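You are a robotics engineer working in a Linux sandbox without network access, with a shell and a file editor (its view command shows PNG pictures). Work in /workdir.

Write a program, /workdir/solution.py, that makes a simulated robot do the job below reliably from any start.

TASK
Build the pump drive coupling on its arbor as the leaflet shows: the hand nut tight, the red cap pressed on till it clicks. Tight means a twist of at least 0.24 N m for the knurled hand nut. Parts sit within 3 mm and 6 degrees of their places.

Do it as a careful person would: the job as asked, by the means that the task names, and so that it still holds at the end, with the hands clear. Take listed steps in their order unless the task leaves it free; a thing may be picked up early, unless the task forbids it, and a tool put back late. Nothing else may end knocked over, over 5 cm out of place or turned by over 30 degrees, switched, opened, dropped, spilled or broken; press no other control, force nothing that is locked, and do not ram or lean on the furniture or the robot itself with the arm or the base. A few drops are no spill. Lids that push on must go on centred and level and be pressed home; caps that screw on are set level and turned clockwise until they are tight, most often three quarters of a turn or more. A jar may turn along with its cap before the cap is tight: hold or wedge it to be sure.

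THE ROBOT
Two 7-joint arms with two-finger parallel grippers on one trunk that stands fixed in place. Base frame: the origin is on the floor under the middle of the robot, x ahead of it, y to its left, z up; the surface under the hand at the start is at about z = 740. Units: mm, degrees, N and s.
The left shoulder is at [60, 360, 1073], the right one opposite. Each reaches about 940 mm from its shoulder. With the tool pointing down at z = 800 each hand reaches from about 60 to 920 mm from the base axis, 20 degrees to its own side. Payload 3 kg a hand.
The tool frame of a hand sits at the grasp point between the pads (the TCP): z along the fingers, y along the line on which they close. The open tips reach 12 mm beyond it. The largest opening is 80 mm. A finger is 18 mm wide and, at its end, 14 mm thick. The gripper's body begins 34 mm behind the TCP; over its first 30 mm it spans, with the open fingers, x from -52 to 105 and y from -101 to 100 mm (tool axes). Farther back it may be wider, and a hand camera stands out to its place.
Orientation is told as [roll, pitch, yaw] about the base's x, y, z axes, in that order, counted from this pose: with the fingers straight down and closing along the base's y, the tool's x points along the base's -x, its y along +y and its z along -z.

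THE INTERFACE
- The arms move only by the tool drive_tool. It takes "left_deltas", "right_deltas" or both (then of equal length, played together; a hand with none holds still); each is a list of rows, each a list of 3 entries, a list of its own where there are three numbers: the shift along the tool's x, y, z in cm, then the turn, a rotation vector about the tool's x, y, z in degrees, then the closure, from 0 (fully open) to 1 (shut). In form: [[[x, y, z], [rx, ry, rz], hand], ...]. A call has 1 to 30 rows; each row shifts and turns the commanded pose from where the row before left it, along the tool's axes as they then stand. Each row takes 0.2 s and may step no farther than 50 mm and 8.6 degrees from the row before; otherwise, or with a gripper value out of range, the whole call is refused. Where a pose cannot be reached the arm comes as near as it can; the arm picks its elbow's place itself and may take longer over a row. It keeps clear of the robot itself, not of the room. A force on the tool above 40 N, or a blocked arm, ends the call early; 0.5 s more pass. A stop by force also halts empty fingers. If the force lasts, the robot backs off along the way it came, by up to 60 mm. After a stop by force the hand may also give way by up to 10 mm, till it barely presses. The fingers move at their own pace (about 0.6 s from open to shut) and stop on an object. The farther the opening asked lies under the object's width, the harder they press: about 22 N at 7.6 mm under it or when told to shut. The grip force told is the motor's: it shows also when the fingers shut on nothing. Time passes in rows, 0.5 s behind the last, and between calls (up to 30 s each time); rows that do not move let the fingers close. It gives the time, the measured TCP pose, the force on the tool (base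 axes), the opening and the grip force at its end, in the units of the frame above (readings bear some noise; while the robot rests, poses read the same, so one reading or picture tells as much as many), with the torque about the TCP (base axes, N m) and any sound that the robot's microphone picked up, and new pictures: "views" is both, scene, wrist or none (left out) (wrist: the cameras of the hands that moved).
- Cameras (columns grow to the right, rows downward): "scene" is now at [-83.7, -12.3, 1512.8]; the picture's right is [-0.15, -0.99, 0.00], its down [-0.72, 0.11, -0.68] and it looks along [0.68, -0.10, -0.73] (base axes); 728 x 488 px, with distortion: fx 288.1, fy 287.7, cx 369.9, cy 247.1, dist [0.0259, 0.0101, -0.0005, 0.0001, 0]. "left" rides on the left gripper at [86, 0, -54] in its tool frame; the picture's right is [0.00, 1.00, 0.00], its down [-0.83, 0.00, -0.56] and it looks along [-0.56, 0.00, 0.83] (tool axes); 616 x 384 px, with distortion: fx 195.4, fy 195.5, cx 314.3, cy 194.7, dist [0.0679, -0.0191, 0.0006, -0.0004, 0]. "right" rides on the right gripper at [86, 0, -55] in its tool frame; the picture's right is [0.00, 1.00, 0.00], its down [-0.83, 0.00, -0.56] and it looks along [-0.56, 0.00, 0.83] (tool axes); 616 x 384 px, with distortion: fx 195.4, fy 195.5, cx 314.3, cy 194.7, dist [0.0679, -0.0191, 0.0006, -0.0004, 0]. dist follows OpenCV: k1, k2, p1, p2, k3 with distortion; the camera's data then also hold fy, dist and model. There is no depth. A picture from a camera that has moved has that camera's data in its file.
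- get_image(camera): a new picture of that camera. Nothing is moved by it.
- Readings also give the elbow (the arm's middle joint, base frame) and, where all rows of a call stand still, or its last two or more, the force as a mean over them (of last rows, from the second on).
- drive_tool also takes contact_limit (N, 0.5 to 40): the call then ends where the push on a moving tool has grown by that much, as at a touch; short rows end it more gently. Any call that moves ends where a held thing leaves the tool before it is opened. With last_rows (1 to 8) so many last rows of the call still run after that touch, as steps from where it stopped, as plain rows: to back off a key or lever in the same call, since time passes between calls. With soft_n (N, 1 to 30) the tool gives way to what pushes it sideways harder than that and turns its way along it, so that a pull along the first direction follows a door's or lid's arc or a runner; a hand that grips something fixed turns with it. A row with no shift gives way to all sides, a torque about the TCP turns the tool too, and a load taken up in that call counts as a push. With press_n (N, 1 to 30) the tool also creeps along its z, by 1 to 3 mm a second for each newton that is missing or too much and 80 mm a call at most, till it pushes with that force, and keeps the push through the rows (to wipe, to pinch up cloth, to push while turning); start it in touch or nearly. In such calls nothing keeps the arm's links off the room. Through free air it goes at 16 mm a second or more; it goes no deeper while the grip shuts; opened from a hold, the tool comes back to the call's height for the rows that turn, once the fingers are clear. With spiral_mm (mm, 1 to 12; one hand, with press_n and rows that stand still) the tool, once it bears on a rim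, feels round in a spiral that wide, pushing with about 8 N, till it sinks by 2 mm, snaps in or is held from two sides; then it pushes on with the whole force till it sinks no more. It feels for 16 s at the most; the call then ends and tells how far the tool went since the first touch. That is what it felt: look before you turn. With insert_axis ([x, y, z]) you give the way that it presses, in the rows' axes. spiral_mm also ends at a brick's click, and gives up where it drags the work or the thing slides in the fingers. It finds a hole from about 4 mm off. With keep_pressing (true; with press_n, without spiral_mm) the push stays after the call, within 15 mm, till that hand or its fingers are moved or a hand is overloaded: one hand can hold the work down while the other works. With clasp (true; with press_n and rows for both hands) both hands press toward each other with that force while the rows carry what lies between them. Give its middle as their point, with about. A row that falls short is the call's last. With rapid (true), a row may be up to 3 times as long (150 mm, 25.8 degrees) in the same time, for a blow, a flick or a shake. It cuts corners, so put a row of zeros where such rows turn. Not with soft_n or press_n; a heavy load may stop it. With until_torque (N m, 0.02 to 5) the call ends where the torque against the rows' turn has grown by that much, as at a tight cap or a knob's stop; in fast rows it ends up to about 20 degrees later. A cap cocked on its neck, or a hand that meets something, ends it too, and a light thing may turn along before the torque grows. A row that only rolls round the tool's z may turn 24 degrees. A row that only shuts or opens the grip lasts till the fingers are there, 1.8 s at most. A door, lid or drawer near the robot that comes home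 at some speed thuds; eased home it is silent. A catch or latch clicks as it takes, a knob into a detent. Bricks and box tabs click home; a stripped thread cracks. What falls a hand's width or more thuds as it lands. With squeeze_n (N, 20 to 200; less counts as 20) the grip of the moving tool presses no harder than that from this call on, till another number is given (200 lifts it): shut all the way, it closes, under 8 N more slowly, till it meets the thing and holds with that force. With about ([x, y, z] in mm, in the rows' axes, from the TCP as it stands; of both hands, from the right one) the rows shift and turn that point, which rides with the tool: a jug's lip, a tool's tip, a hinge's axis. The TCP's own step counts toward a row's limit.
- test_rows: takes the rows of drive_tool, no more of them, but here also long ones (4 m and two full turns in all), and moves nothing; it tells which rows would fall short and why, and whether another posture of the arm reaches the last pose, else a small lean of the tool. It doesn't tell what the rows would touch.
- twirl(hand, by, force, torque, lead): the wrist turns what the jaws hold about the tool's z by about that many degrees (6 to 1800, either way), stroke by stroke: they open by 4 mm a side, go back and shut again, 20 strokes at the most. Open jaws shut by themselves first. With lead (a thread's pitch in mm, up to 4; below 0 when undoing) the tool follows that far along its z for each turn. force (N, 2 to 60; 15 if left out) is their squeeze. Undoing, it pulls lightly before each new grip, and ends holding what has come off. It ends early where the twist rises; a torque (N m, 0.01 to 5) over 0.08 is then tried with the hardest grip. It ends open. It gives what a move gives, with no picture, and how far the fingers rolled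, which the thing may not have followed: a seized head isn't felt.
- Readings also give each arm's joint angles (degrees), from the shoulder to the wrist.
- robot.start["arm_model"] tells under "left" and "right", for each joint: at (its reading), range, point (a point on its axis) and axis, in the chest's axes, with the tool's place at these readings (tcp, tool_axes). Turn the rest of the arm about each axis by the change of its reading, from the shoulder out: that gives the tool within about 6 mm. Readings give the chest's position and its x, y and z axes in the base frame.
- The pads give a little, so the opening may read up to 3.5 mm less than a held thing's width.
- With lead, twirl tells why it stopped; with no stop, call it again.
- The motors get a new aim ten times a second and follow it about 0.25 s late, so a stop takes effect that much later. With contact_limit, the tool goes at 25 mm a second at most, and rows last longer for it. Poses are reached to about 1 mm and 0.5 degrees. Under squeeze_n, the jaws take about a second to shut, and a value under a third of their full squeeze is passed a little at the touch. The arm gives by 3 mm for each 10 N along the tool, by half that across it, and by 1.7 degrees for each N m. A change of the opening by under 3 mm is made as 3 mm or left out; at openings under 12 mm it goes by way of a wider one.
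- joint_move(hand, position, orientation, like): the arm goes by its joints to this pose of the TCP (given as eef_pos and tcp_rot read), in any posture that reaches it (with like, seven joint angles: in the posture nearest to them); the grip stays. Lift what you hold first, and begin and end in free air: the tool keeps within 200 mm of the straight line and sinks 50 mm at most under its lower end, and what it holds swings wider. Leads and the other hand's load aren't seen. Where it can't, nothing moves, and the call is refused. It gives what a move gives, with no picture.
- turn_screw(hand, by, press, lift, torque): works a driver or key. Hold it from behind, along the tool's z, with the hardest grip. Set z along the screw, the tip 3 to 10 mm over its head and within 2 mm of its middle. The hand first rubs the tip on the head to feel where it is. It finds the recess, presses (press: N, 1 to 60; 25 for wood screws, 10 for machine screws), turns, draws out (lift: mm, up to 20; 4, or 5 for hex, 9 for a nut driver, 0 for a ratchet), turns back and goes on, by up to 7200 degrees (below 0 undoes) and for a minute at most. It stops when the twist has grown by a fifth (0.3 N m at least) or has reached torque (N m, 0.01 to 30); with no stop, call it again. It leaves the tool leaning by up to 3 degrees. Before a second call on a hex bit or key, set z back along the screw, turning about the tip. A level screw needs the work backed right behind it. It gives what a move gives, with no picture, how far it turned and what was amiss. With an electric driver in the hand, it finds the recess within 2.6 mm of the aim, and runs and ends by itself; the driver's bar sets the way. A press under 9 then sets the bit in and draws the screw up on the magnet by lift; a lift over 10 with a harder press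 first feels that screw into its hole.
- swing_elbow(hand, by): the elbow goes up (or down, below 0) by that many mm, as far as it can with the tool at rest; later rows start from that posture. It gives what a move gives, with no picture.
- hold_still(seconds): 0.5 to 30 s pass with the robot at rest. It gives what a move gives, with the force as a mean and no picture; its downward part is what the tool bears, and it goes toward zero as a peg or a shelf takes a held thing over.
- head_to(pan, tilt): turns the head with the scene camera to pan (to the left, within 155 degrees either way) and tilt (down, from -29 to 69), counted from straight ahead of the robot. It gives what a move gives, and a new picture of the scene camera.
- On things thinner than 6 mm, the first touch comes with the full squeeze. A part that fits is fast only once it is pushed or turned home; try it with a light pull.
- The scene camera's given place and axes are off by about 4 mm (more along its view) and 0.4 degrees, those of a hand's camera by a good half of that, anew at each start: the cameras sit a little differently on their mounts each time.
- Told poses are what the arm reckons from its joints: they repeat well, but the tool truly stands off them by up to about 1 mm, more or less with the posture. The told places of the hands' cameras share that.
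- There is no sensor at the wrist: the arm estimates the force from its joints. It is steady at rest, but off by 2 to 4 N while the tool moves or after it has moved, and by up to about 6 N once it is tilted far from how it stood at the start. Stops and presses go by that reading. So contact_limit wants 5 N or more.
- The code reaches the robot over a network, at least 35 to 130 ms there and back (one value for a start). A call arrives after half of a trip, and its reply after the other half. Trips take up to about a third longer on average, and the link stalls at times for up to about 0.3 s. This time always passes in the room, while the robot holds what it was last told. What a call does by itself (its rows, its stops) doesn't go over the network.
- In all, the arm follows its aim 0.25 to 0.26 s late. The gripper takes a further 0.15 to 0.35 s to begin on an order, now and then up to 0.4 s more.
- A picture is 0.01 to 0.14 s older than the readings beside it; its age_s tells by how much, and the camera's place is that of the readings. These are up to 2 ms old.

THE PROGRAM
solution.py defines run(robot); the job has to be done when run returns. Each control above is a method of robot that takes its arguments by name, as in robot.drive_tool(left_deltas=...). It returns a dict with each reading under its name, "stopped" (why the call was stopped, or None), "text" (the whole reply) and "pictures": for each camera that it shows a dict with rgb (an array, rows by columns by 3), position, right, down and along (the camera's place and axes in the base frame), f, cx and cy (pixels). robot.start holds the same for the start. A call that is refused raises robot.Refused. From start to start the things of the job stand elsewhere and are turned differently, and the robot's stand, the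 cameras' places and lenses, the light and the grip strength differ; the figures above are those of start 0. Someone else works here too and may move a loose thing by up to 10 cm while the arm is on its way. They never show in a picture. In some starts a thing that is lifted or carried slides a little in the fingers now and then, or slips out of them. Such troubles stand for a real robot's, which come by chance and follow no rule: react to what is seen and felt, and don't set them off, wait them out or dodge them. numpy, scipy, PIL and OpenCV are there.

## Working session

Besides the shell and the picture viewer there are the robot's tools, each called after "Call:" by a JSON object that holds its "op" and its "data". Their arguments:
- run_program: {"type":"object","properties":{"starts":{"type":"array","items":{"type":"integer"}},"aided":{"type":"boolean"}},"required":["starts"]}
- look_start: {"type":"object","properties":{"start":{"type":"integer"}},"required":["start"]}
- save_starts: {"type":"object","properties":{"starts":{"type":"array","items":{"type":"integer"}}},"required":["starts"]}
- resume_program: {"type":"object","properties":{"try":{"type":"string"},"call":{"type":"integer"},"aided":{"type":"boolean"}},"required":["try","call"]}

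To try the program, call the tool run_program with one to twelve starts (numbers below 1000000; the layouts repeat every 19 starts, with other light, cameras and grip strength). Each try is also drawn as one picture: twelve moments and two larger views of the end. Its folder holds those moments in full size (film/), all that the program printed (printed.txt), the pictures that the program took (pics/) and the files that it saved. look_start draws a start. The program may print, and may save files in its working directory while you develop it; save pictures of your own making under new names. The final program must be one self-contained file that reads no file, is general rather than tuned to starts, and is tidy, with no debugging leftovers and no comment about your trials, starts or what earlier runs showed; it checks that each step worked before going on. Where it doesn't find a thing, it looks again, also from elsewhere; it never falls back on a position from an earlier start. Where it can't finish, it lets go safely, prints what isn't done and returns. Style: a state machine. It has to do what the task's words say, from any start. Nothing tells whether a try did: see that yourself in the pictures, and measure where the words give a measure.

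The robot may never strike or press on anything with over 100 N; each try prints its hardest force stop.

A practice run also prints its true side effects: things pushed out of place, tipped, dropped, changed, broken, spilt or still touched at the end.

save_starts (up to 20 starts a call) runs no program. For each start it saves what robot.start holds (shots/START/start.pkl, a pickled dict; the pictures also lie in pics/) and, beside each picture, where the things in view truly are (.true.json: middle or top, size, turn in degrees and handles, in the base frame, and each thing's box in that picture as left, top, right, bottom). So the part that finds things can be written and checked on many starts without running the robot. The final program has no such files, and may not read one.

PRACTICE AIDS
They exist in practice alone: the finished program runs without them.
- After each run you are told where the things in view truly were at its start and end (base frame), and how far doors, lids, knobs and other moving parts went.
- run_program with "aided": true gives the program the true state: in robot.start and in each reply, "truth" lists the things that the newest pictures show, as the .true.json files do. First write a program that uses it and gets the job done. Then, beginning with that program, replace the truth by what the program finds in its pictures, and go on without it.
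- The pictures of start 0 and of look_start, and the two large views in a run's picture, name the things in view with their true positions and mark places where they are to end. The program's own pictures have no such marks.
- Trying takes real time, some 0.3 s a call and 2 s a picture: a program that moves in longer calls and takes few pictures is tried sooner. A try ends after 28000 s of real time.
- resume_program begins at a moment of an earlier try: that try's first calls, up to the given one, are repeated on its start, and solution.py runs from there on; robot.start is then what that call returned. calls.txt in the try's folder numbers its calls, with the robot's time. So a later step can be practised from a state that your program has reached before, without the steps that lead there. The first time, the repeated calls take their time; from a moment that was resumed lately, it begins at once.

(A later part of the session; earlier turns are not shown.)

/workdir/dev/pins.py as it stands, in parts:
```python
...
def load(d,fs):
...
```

```bash
cd /workdir; cat dev/p70_job.py | sed -n 1,600p
```

```text
# ---------------------------------------------------------------- the job

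NUT_TWIST = 0.26
NUT_DRAG = 2.0
PUMP_HUB_PLAY = 2.5
FIRM_SQUEEZE = 38.0
SURE = 0.6
PLAIN = 0.55
LOOKOUTS = [(470, 330), (710, 330), (710, 90), (470, 90)]


class Stuck(Exception):
    """The job can't go on."""


class Interrupted(Exception):
    """A move through free air ended early."""


class Tries(collections.Counter):
    """How often each step has been tried."""

    def count(self, what, most=np.inf):
        """Counts one more try, and gives the number of those before it."""
        if self[what] >= most:
            raise Stuck(f"{most} tries to {what} failed")
        self[what] += 1
        return self[what] - 1


class Job:
    """A state machine: each state does one step, checks it and returns the next state.

    tries counts the steps taken for the present part, seeking those taken since a hand last held it.
    """

    def __init__(self, robot):
        self.robot = robot
        self.arms = [Arm(robot, "left"), Arm(robot, "right")]
        self.arbor, self.calibrated, self.clicked, self.squeeze = None, False, False, 0.0
        self.tall, self.holders, self.loose, self.stack = [], [], [], []
        self.views, self.refuted, self.fruitless = [], [], []
        self.fallen, self.unconfirmed = {}, []
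        self.grasp = self.gripped = self.held = self.put = self.nut = None
        self.tries, self.seeking = Tries(), Tries()

    def run(self):
        state = self.find_arbor
        while state:
            note('STATE', state.__name__, self.kind and self.kind.name, self.arm.reply['time_s'])  # DBG
            try:
                state = state()
            except Interrupted:
                state = self.recover
            except Exception as reason:
                note('GIVE UP', __import__('traceback').format_exc())  # DBG
                state = self.give_up(reason)

    # ---- what is known

    @property
    def kind(self):
        """The kind of part that comes next."""
        return ORDER[len(self.stack)] if len(self.stack) < len(ORDER) else None

    def bodies(self, but=None):
        known = [self.arbor] + self.stack + self.tall + self.holders + self.loose
        return [body for body in known if body not in (but, None)]

    def fitted(self, kind):
        return [thing for thing in self.stack if thing.kind is kind]

    def places(self):
        """The poses that the next part may have when it is home."""
        spots, yaw = [self.arbor.pose.p], self.arbor.pose.yaw
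        if self.kind is PIN:
            spots = [self.stack[0].pose.out([*hole, 0]) for hole in HOLES]
        elif self.kind is BUSH:
            spots = [pin.pose.p for pin in self.fitted(PIN)]
        elif self.kind is PUMP_HUB:
            yaw += np.mean([wrap(heading(bush.pose.p - spots[0]) - yaw - HOLE_ANGLES[0], 90)
                            for bush in self.fitted(BUSH)])
        return [upright(*spot[:2], self.arbor.pose.p[2] + self.kind.seat, yaw) for spot in spots
                if all(norm((spot - other.pose.p)[:2]) > 15 for other in self.fitted(self.kind))]

    def place(self):
        """The place that the present part is bound for."""
        return min(self.places(), key=lambda place: norm(place.p - self.put.place.p))

    def host(self):
        """The part that takes the present one, or None if the arbor does."""
        return min(self.fitted({PIN: DRIVE_HUB, BUSH: PIN}.get(self.kind)), default=None,
                   key=lambda thing: norm(thing.pose.p - self.put.place.p))

    def holding(self):
        return self.grasp.holds(self.arm.width)

    def rise(self):
        """How far the held part is above its place."""
        return (self.arm.pose * self.held).p[2] - self.put.place.p[2]

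    def credit(self, thing):
        """How far to believe in a thing: the less, the more often the hand has come for it in vain."""
        return 0.7 ** sum(other.kind is thing.kind and norm(other.centre - thing.centre) < 15 for other in self.refuted)

    def tried_in_vain(self, grasp):
        """Tells whether the hand has failed to get down to a grasp much like this one."""
        aim = grasp.aim
        return any(arm is grasp.arm and norm(other.p - aim.p) < 8 and abs(other.yaw - aim.yaw) < 12
                   and abs(other.tilt - aim.tilt) < 3 for arm, other in self.fruitless)

    def shift_arbor(self, pose):
        change = pose * self.arbor.pose.inverse()
        for thing in self.stack:
            thing.pose = change * thing.pose
        self.arbor.pose = self.arm.arbor = pose

    def register(self, view, part):
        """Moves the arbor and all on it to where this view shows them."""
        start = upright(*self.arbor.pose.p[:2], BENCH, self.arbor.pose.yaw)
        fit = fit_model([view], ARBOR.solids, start, [3, 3, 0.5, 0, 0, 0.3], self.bodies(self.arbor) + [part],
                        (7, 5, 3, 2, 1.5, 1.5))
        note('  register', fit.pose.p - self.arbor.pose.p, fit.support, fit.count)  # DBG
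        if fit.support > 0.45 and fit.count > 40:
            self.shift_arbor(fit.pose)

    # ---- moving about

    def way_to(self, arm, aim):
        """Aims from where the hand is, up, across and down to this aim; None if there is no way."""
        start, end = (point.at_height(max(point.p[2], TRAVEL)) for point in (arm.aim, aim))
        across = route(arm, start, end, self.tall)
        if across:
            way = [start] + across + [aim]
            if clearance(arm.elbow_path(way), self.tall, 2 * ELBOW_ROOM) > ELBOW_ROOM:
                return way
            note('  elbow refused', aim.p, aim.yaw, aim.tilt)  # DBG
        return None

    def can_go(self, arm, aim):
        self.use(arm)
        way = self.way_to(arm, aim)
        return bool(way) and arm.reaches(way)

    def glide(self, *aims, **options):
        """Moves the working hand through free air."""
        if self.arm.move(*aims, rest=2, **options):
            raise Interrupted

    def go(self, aim):
        way = self.way_to(self.arm, aim)
        if not way:
            raise Interrupted
        self.glide(*way)

    def park(self):
        """Takes the working hand home; if the elbow is in the way, the arm is first set right in the open."""
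        arm = self.arm
        if norm(arm.aim.p - arm.home.p) > 1:
            halts = [arm.home] if self.way_to(arm, arm.home) else [Aim([500, 100 * arm.side, 1100], 0), arm.home]
            for halt in halts:
                self.glide(*self.way_to(arm, halt) or [arm.aim.at_height(max(arm.aim.p[2], TRAVEL)), halt])
                arm.untwist()

    def use(self, arm):
        """Makes this the working arm, and takes the other one out of its way."""
        if arm is not self.arm:
            self.park()
            self.arm = arm
            if arm.arbor:
                self.shift_arbor(arm.arbor)

    def straighten(self):
        """Lets the working arm start afresh from home if its elbow has wandered far."""
        if abs(self.arm.joints[2]) > 40:
            self.park()

    # ---- looking

    def look_round(self, round_number):
        """Pictures of the bench from both hands; each round takes them from other places."""
        shift, yaw = [(0, 0), (-45, 20), (-20, -20), (-70, 0)][round_number % 4]
        views = []
        self.straighten()
        for arm in sorted(self.arms, key=lambda arm: arm is not self.arm):
            self.use(arm)
            arm.closure = 0.0
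            for x, y in LOOKOUTS[::(-1) ** round_number]:
                aim = Aim([x + shift, (y + shift / 2) * arm.side, 950], yaw * arm.side)
                if self.way_to(arm, aim):
                    self.go(aim)
                    views.append(arm.look())
        return views

    def look_about(self, spot):
        """Pictures of a spot from close by, from each side that the nearer hand can get to."""
        arm, views = self.arms[int(spot[1] < 0)], []
        self.use(arm)
        arm.closure = 0.0
        for yaw in arm.easy_yaw(spot) + np.array([-135, -45, 45, 135]):
            for back, height in itertools.product((50, 130, 210), (BENCH + 120, TRAVEL)):
                aim = Aim(spot - back * flat(yaw), yaw).at_height(height)
                if arm.strain(aim) < 8 and room_above(arm, aim, (80,), self.bodies()) > 10 and self.can_go(arm, aim):
                    self.go(aim)
                    views.append(arm.look())
                    break
        return views

    def search(self, kind, views, area, fallen=False, close=False):
        """The things of this kind that the views show in an area, the likeliest first."""
        rests = [turned(kind, range(0, 180, 10 if kind is PIN else 15) if lean == 90 or kind is RACK else [0], lean)
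                 for lean in (kind.leans if fallen else [0])]
        if kind is WASHER:
            rests.append([kind.resting().raised(STAND.height)])
        bodies = self.bodies()
        spots = free_spots(area, 3 if kind.radius < 40 else 6, bodies, fallen)
        tries = 3 + ORDER[len(self.stack):].count(kind) + 2 * (kind is PIN)
        things = [Thing(kind, fit.pose, fit.support) for fit in find(views, kind, spots, rests, bodies, tries, close)]
        for thing in things:
            thing.support *= self.credit(thing)
        return sorted(things, key=lambda thing: -thing.support)

    # ---- states: finding things

    def find_arbor(self):
        round_number = self.tries.count("find the arbor and the leaflet", 3)
        self.arbor, self.tall = None, []
        for arm in self.arms:
            self.arm = arm
            self.glide(arm.aim.at_height(arm.home.p[2]), arm.home)
        self.views = self.look_round(round_number)
        fits = find(self.views, ARBOR, free_spots((400, 900, -400, 400), 6, []), [turned(ARBOR, range(-90, 90, 15))])
        if not fits:
            return self.find_arbor
        self.arbor = Thing(ARBOR, fits[0].pose, margin=1)
        x, y, _ = self.arbor.pose.p
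        fits = find(self.views, LEAFLET, free_spots((x + 90, x + 330, y - 280, y + 280), 6, []),
                    [[upright(0, 0, 0, yaw) for yaw in range(-12, 13, 3)]], [self.arbor])
        if not fits:
            return self.find_arbor
        leaflet = Thing(LEAFLET, fits[0].pose, margin=8)
        self.tall = [leaflet] + find_walls(self.views, self.arbor.pose.p, [self.arbor, leaflet])
        return self.calibrate

    def calibrate(self):
        """Corrects each hand's camera by looking at the bare arbor from three sides."""
        self.tries.count("calibrate the cameras", 3)
        for arm in sorted(self.arms, key=lambda arm: arm is not self.arm):
            self.use(arm)
            above, views = self.arbor.pose.p + (ARBOR_TIP + 38) * UP, []
            for yaw in (0, 90, 180):
                (self.glide if views else self.go)(Aim(above, -arm.side * yaw))
                views.append(arm.look())
            fit = fit_model(views, ARBOR.solids, self.arbor.pose, [10, 10, 0.7, 0, 0, 3],
                            reaches=(9, 7, 5, 3, 2, 1.5, 1.5), mount_slack=[3, 3, 3, 0.3, 0.3, 0.3])
            note('  calib', fit.pose.p, fit.pose.yaw, fit.support, fit.mount)  # DBG
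            if fit.support < 0.4:
                return self.calibrate
            arm.mount = fit.mount
            self.shift_arbor(fit.pose)
            for view in self.views:
                if view.white is arm.white:
                    view.correct(arm.mount)
            self.views += views[::2]
        self.tall[0].pose = fit_at_rest(self.views, LEAFLET, self.tall[0].pose, shift=10).pose
        self.calibrated = True
        return self.take_stock

    def survey(self):
        """Takes new pictures of the bench; from the second time on also round the arbor and where the part fell."""
        self.robot.seen = {}; self.robot.tag = 'sv'  # DBG
        round_number = self.seeking.count("find the part where a hand can take it", 8)
        self.views = self.look_round(1 + round_number)
        if round_number:
            self.views += self.look_about(self.arbor.pose.p)
            if self.kind in self.fallen:
                self.views += self.look_about(self.fallen[self.kind])
        return self.take_stock

    def take_stock(self):
        """Finds the loose parts and their holders in the newest round of pictures."""
        stands = [holder for holder in self.holders if holder.kind is STAND]
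        self.holders, self.loose = [], []
        x, y, _ = self.arbor.pose.p
        area = (x - 375, x + 390, y - 615, y + 560)
        wanted = collections.Counter(ORDER[len(self.stack):])

        def candidates(kind):
            found = [] if kind in self.fallen else self.search(kind, self.views, area)
            if sum(thing.support > 0.55 for thing in found) < wanted[kind]:
                found = self.search(kind, self.views, area, fallen=True)
            return found

        self.holders += self.search(RACK, self.views, area)[:1]
        for kind in (DRIVE_HUB, PUMP_HUB, BUSH, CAP):
            if wanted[kind]:
                self.loose += candidates(kind)[:wanted[kind]]
        brass = [candidates(kind) for kind in (COLLAR, NUT) if wanted[kind]]
        pairs = [pair for pair in itertools.product(*filter(None, brass))
                 if len(pair) < 2 or norm(pair[0].centre - pair[1].centre) > NUT.radius]
        self.loose += max(pairs, key=lambda pair: sum(thing.support for thing in pair), default=[])
        for washer in candidates(WASHER)[:1] if wanted[WASHER] else []:
            self.loose.append(washer)
            if abs(washer.pose.p[2] - BENCH - STAND.height) < 2:
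                stands = [Thing(STAND, fit_stand(self.views, washer), margin=0.5)]
        self.holders += stands
        if wanted[PIN]:
            self.loose += candidates(PIN)[:wanted[PIN]]
        dbg_stock(self); self.robot.tag = ''  # DBG
        return self.choose

    def study(self):
        """Looks from several sides at a part that lies or is in doubt; each new look asks for less proof."""
        part = self.grasp.part
        proof = max(0.25, 0.43 - 0.06 * self.seeking.count("make the part out", 12))
        self.robot.tag = 'st'  # DBG
        views = self.look_about(part.centre)
        self.robot.tag = ''  # DBG
        part.studied = True
        if views:
            self.loose.remove(part)
            x, y, _ = part.centre
            found = self.search(part.kind, views, (x - 30, x + 30, y - 30, y + 30), fallen=True, close=True)[:1]
            for thing in found: note('  study', thing.centre - part.centre, thing.lean, thing.pose.R[:, 2], thing.support, dbg_truth(self, thing.pose))  # DBG
            if found and found[0].support > proof * self.credit(found[0]):
                found[0].studied = True
                self.loose += found
            else:
                self.refuted.append(part)
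        return self.choose

    # ---- states: taking a part

    def choose(self):
        """Picks the part to take next and the way to take it."""
        if self.kind is None:
            return self.finish
        parts = [part for part in self.loose if part.kind is self.kind]
        if not parts:
            return self.survey
        self.straighten()
        options = ranked_grasps(self.arms, parts, self.places(), self.bodies())
        for _, grasp in itertools.islice((two for two in options if not self.tried_in_vain(two[1])), 60):
            cost = _  # DBG
            self.grasp, part = grasp, grasp.part
            maybe_overturned = self.kind in self.fallen and not self.kind.flips
            if not part.studied and (part.lean or part.support < SURE or maybe_overturned):
                return self.study
            if self.can_go(grasp.arm, grasp.aim):
                g = self.grasp; note('  grasp', g.arm.name, g.aim.p, g.aim.yaw, g.tilt, 'o', g.opening, 'tip', g.tip, g.along, g.aside, g.back, 'sk', g.skew, 'cost', cost, 'q3', g.arm.joints[2])  # DBG
                return self.approach
        if self.tall[0].margin > 3:
            self.tall[0].margin = 3
            return self.choose
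        self.refuted += parts
        return self.survey

    def approach(self):
        """Looks at the part and its neighbours from above, then at the part from close by."""
        grasp, part, arm = self.grasp, self.grasp.part, self.arm
        self.seeking.count("get at the part", 14)
        arm.closure = 0.0
        self.go(grasp.aim.at_height(TRAVEL))
        if not self.undisturbed(arm.look(), part) and self.seeking.count("look for what was moved") < 2:
            return self.survey
        if grasp.room(self.bodies(part)) <= 0:
            return self.choose
        arm.closure = 1 - grasp.opening / 80
        self.glide(grasp.aim.raised(35))
        fit = examine([arm.look()], part.kind, part.pose, self.bodies(part))
        note('  close', fit.pose.p - part.pose.p, fit.pose.yaw, fit.support, fit.count, dbg_truth(self, fit.pose))  # DBG
        if fit.support > 0.4:
            part.pose = fit.pose
        elif not part.studied:
            return self.miss
        return self.grip if grasp.room(self.bodies(part)) > -1 else self.choose

    def undisturbed(self, view, part):
        """Tells whether the part and what stands round it are still there, and fits them anew."""
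        for thing in self.loose + self.holders:
            if norm(thing.centre - part.centre) < 240:
                fit = examine([view], thing.kind, thing.pose, self.bodies(thing))
                note('   nb', thing.kind.name, fit.pose.p - thing.pose.p, round(fit.support, 2), fit.count)  # DBG
                if fit.count >= 12 and thing.support > 0.5 and fit.support < (0.15 if thing.kind is PIN else 0.35):
                    return False
                if fit.count >= 12 and fit.support > 0.7 and thing in self.loose and not thing.studied:
                    thing.pose = fit.pose
        return True

    def grip(self):
        grasp, part, arm = self.grasp, self.grasp.part, self.arm
        stopped = arm.move(*[grasp.aim.raised(rise) for rise in (25, 4, 2, 0)], step=10, contact_limit=8)
        if norm(arm.pose.p - grasp.aim.p) > 3.5:
            note('  grip short', arm.pose.p - grasp.aim.p, arm.force, stopped)  # DBG
            self.fruitless.append((arm, grasp.aim))
            self.glide(arm.aim.at_height(TRAVEL))
            return self.miss if "force" in (stopped or "") else self.choose
        self.held = self.gripped = grasp.hold(arm.pose)
        arm.open_to(0)
        note('  width', arm.width, 'held', self.held.p)  # DBG
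        if not self.holding():
            self.held = None
            arm.open_to(grasp.opening)
            return self.miss
        self.loose.remove(part)
        self.seeking.clear()
        self.put, self.clicked = None, False
        arm.move(arm.aim.raised(20), step=10, free=False)
        return self.carry

    def miss(self):
        """The part wasn't as it seemed: the hand draws back to look again."""
        print(f"The {self.kind.name} could not be taken where it was seen; looking again.")
        self.refuted.append(self.grasp.part)
        self.glide(self.arm.aim.at_height(TRAVEL))
        return self.survey

    def carry(self):
        """Brings the part over its place; where this hold doesn't allow that, it is set down to be taken anew."""
        if not self.holding():
            return self.lost
        if self.grasp.makeshift or self.grasp.part.suspect:
            return self.stage
        options = ranked_puts(self.arm, self.kind, self.held, self.places(), self.bodies())
        for _, put in itertools.islice(options, 25):
            if self.can_go(self.arm, put.aim(self.held, put.drop)):
                note('  put', put.yaw, put.aim(self.held).tilt, put.drop, 'cost', _)  # DBG
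                self.put = put
                self.go(put.aim(self.held).at_height(TRAVEL))
                return self.align
        return self.stage

    def stage(self):
        """Sets the part down, so that it can be looked at and taken anew."""
        if not self.holding():
            return self.lost
        self.tries.count("get a hold that suits the place", 12)
        self.loose.append(self.set_down())
        return self.choose

    def set_down(self):
        """Lays the held part on a free spot of the bench, and gives it as it should lie there."""
        arm, kind, bodies = self.arm, self.kind, self.bodies()

        def options():
            for spot in grid(range(400, 600, 30), range(-240, 241, 30), BENCH):
                room = clearance(spot[None], bodies, 150) - kind.radius
                cost = 20 * crowding(room / 5 - 3) + abs(spot[1]) / 40
                for yaw in arm.easy_yaw(spot) + 45 * arm.side + np.arange(-180, 181, 45):
                    put = bench_put(self.grasp, self.held, spot, yaw)
                    sideways = abs(wrap(yaw - heading(spot - arm.shoulder), 180))
                    yield cost + sideways / 10 + arm.strain(put.aim(self.held)), put

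        for _, put in itertools.islice(cheapest_first(options(), lambda put: crowding(
                put_room(arm, kind, self.held, put, bodies))), 25):
            if self.can_go(arm, put.aim(self.held, put.drop)):
                self.go(put.aim(self.held, 30))
                low = put.aim(self.held, put.drop - 0.5)
                break
        else:
            low = arm.aim.at_height(BENCH + finger_depth(arm.aim.tilt))
        note('  set down', low.p, low.yaw, low.tilt)  # DBG
        arm.move(low, step=5, free=False, contact_limit=7)
        part = Thing(kind, arm.pose * self.held, support=0.5)
        self.fallen[kind] = part.centre
        self.let_go()
        return part

    def let_go(self):
        self.arm.open_to(self.arm.width + 11, rest=1)
        self.held = None
        self.arm.move(self.arm.aim.raised(40), step=10, rest=2)

    def lost(self):
        """The part has left the fingers; over its place it may have fallen home."""
        print(f"The {self.kind.name} has slipped out of the fingers; looking for it.")
        self.held, self.fallen[self.kind] = None, self.arm.pose.p
        self.tries.count("keep hold of the part", 12)
        self.glide(self.arm.aim.at_height(max(self.arm.aim.p[2], TRAVEL)))
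        over_place = self.put and norm((self.arm.pose.p - self.put.place.p)[:2]) < 40
        return self.inspect if over_place else self.survey

    def recover(self):
        """Goes on after a move that ended early."""
        if self.held and not self.holding():
            return self.lost
        print("A move ended early; planning anew.")
        self.tries.count("get through without a touch", 4)
        if self.held:
            return self.carry
        self.park()
        return self.screw if self.nut else self.survey if self.calibrated else self.find_arbor

    # ---- states: putting it on

    def align(self):
        """Holds the part just over its place and measures both; a pin in doubt also higher up, clear of the arbor."""
        arm, kind = self.arm, self.kind
        again = self.tries.count("set the part on its place", 23) % 4
        if again == 3:
            return self.stage
        if arm.move(self.put.aim(self.held, min(kind.hover, self.rise() + 8)), step=10, rest=2, contact_limit=8):
            arm.move(arm.aim.raised(12), step=10, rest=2)
        if not self.holding():
            return self.lost
        self.robot.note = dict(kind=kind.name, held=(self.held.p, self.held.R), mount=arm.mount, white=arm.white, world=[(b.kind.name, b.pose.p, b.pose.R) for b in [self.arbor] + self.stack]); self.robot.tag = 'align'  # DBG
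        view = arm.look()
        self.robot.note = dict(mount=arm.mount, white=arm.white); self.robot.tag = ''  # DBG
        self.register(view, Body(kind.solids, arm.pose * self.held))
        fit = find_in_hand(view, kind, self.held, self.bodies())
        if kind is NUT and find_in_hand(view, kind, kind.reversed(self.held), self.bodies()).support > fit.support:
            note('  upside down')  # DBG
            return self.stage
        if kind is PIN and (again or norm(fit.pose.p - self.held.p) > 4):
            note('  doubt', fit.pose.p - self.held.p, fit.support)  # DBG
            self.glide(arm.aim.raised(70), step=20)
            self.robot.note = dict(kind=kind.name, held=(self.held.p, self.held.R), mount=arm.mount, white=arm.white, world=[(b.kind.name, b.pose.p, b.pose.R) for b in [self.arbor] + self.stack]); self.robot.tag = 'clear'  # DBG
            fit = find_in_hand(arm.look(), kind, self.held, self.bodies())
            self.robot.note = dict(mount=arm.mount, white=arm.white); self.robot.tag = ''  # DBG
        note('  inhand', upright(0, 0, 0, arm.aim.yaw).into((arm.pose * fit.pose).p - (arm.pose * self.held).p), rotvec(fit.pose.R @ self.held.R.T)[1], fit.support, fit.count, dbg_truth(self, arm.pose * fit.pose))  # DBG
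        if fit.support > 0.4:
            self.held = fit.pose
        host = self.host()
        if host:
            others = self.bodies(host) + [Body(kind.solids, view.hand * self.held)]
            fit = fit_model([view], host.kind.solids, host.pose, [0.7, 0.7, 0.2, 0, 0, 1], others, (3, 2, 1.5, 1.5))
            note('  host', fit.pose.p - host.pose.p, fit.pose.yaw - host.pose.yaw, fit.support, fit.count)  # DBG
            if fit.support > 0.4:
                host.pose = fit.pose
        self.put.place = self.place()
        if kind.period:
            self.put.yaw += wrap(self.put.place.yaw - (self.put.aim(self.held).pose * self.held).yaw, kind.period)
        if put_room(arm, kind, self.held, self.put, self.bodies()) < -2:
            return self.carry
        self.glide(self.put.aim(self.held, self.rise()), step=10)
        return self.insert

    def insert(self):
        """Lowers the part, and feels for the way where it meets something."""
        arm, put = self.arm, self.put
        arm.sounds, felt = "", []
        slid = max(0.0, (arm.pose * self.gripped).p[2] - (arm.pose * self.held).p[2] - 2)
        while self.rise() > put.drop + 2.5:
            before = self.rise()
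            arm.move(arm.aim.raised((put.drop or -1.5) - slid - before), step=2.5, free=False, contact_limit=7)
            note('  down', round(self.rise(), 1), arm.force, (arm.pose * self.held).p[:2] - put.place.p[:2])  # DBG
            if not self.holding():
                return self.lost
            if before - self.rise() < 1.5 and self.rise() > put.drop + 2.5:
                if felt and felt[-1] - self.rise() < 5:
                    return self.align
                felt.append(self.rise())
                arm.press(8, spiral_mm=3)
                note('  spiral', round(self.rise(), 1), arm.force, (arm.pose * self.held).p[:2] - put.place.p[:2])  # DBG
        return {CAP: self.press_cap, PUMP_HUB: self.take_up_play}.get(self.kind, self.release)

    def take_up_play(self):
        """Turns the pump hub back through its play on the bushes, since the nut will drag it clockwise."""
        aim = self.arm.aim
        back = np.clip(wrap(self.arbor.pose.yaw + NUT_DRAG - self.put.place.yaw, 90), 0, PUMP_HUB_PLAY)
        self.arm.move(Aim(aim.p, aim.yaw + back, aim.tilt), rest=2, free=False)
        note('  play', back, self.arm.force, self.arm.torque)  # DBG
        return self.release

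    def press_cap(self):
        for force in (10, 14):
            if "snap" not in self.arm.sounds:
                self.arm.press(force)
                note('  press', self.rise(), self.arm.sounds)  # DBG
        self.clicked = "snap" in self.arm.sounds
        return self.release

    def release(self):
        self.let_go()
        return self.inspect

    def seated(self, pose):
        """Fits the present part at this pose or above it: in one picture if that is plain, else in several."""
        kind, home = self.kind, self.arbor.pose.inverse() * pose
        views, fits = [], []
        for look in (lambda: [self.arm.look()], lambda: self.look_about(pose.p)):
            for view in look():
                self.register(view, Body(kind.solids, self.arbor.pose * home))
                views.append(view)
                fits.append(fits_along_seat(view, kind, self.arbor.pose * home, self.bodies()))
            best = best_of_all_views(views, kind, fits, self.bodies())
            note('  seat', len(views), best.support, best.count)  # DBG
            if best.support > (0.72 if kind is PIN else PLAIN):
                break
        note('  inspect', best.pose.p - pose.p, best.pose.yaw - pose.yaw, best.support, best.count, dbg_truth(self, best.pose))  # DBG
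        return best

    def inspect(self):
        """Checks that the part sits where it belongs; one that sits too high or upside down is taken again."""
        kind, fit = self.kind, self.seated(self.place())
        if kind is NUT and fit.support < PLAIN:
            overturned = self.seated(NUT.reversed(self.place().raised(NUT_HOME - NUT.seat)))
```

```bash
cd /workdir; cat > /tmp/mm.py <<'E'
import pickle,sys,glob
import numpy as np, cv2
d=sys.argv[1]; out=sys.argv[2]; c=np.array(eval(sys.argv[3]),float); half=int(sys.argv[4]); ims=[]
for n in sys.argv[5:]:
    f=glob.glob(f'{d}/v{int(n):03d}_*.pkl')[0]; p=pickle.load(open(f,'rb')); pic=p['pic']
    r=c-np.array(pic['position']); z=r@pic['along']; u=pic['cx']+pic['f']*(r@pic['right'])/z; v=pic['cy']+pic['f']*(r@pic['down'])/z
    im=cv2.getRectSubPix(np.ascontiguousarray(pic['rgb']),(2*half,2*half),(float(u),float(v)))
    im=cv2.resize(im,(400,400),interpolation=cv2.INTER_CUBIC); cv2.putText(im,n,(5,20),0,0.7,(255,0,0),2); ims.append(im)
    print(n,[(t['centre'],t['tilt']) for t in p['truth'] or [] if t['name']=='drive pin'], np.round(p['last'][p['h']+'_eef_pos']), p['last'][p['h']+'_width'])
while len(ims)%4: ims.append(np.zeros_like(ims[0]))
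cv2.imwrite(out,np.vstack([np.hstack(ims[i:i+4]) for i in range(0,len(ims),4)])[...,::-1])
E
python3 /tmp/mm.py runs/059_start184 /tmp/a.png "[665,-85,800]" 70 186 193 195 201 206 209 212 215 281 295 332 339
```

```text
186 [([711.0, -91.0, 788.0], 0), ([659.0, -39.0, 788.0], 0), ([711.0, -38.0, 788.0], 0), ([655.0, -93.0, 810.0], 0)] [657. -92. 832.] 11.2
193 [([711.0, -91.0, 788.0], 0), ([658.0, -39.0, 788.0], 0), ([710.0, -38.0, 788.0], 0), ([652.0, -94.0, 805.0], 2)] [655. -93. 826.] 11.2
195 [([711.0, -91.0, 788.0], 0), ([658.0, -39.0, 788.0], 0), ([710.0, -38.0, 788.0], 0), ([653.0, -93.0, 876.0], 2)] [655. -92. 897.] 11.2
201 [([711.0, -91.0, 788.0], 0), ([658.0, -39.0, 788.0], 0), ([710.0, -38.0, 788.0], 0), ([647.0, -95.0, 798.0], 0)] [650. -94. 858.] 22.3
206 [([711.0, -91.0, 788.0], 0), ([658.0, -39.0, 788.0], 0), ([710.0, -38.0, 788.0], 0), ([647.0, -95.0, 798.0], 0)] [638. -46. 860.] 79.9
209 [([711.0, -91.0, 788.0], 0), ([658.0, -39.0, 788.0], 0), ([710.0, -38.0, 788.0], 0), ([647.0, -95.0, 798.0], 0)] [ 613. -112.  860.] 79.9
212 [([711.0, -91.0, 788.0], 0), ([658.0, -39.0, 788.0], 0), ([710.0, -38.0, 788.0], 0), ([647.0, -95.0, 798.0], 0)] [ 679. -137.  860.] 79.9
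215 [([711.0, -91.0, 788.0], 0), ([658.0, -39.0, 788.0], 0), ([710.0, -38.0, 788.0], 0), ([647.0, -95.0, 798.0], 0)] [704. -71. 860.] 79.9
281 [([711.0, -91.0, 788.0], 0), ([659.0, -39.0, 788.0], 0), ([711.0, -39.0, 788.0], 0), ([647.0, -95.0, 798.0], 0)] [658. -90. 845.] 23.0
295 [([711.0, -91.0, 788.0], 0), ([659.0, -39.0, 788.0], 0), ([711.0, -39.0, 788.0], 0), ([646.0, -95.0, 798.0], 0)] [659. -92. 845.] 23.0
332 [([711.0, -91.0, 788.0], 0), ([659.0, -39.0, 788.0], 0), ([711.0, -39.0, 788.0], 0), ([645.0, -95.0, 798.0], 0)] [656. -92. 846.] 23.8
339 [([711.0, -91.0, 788.0], 0), ([659.0, -39.0, 788.0], 0), ([711.0, -39.0, 788.0], 0), ([555.0, -128.0, 746.0], 90)] [656. -91. 847.] 23.8
```

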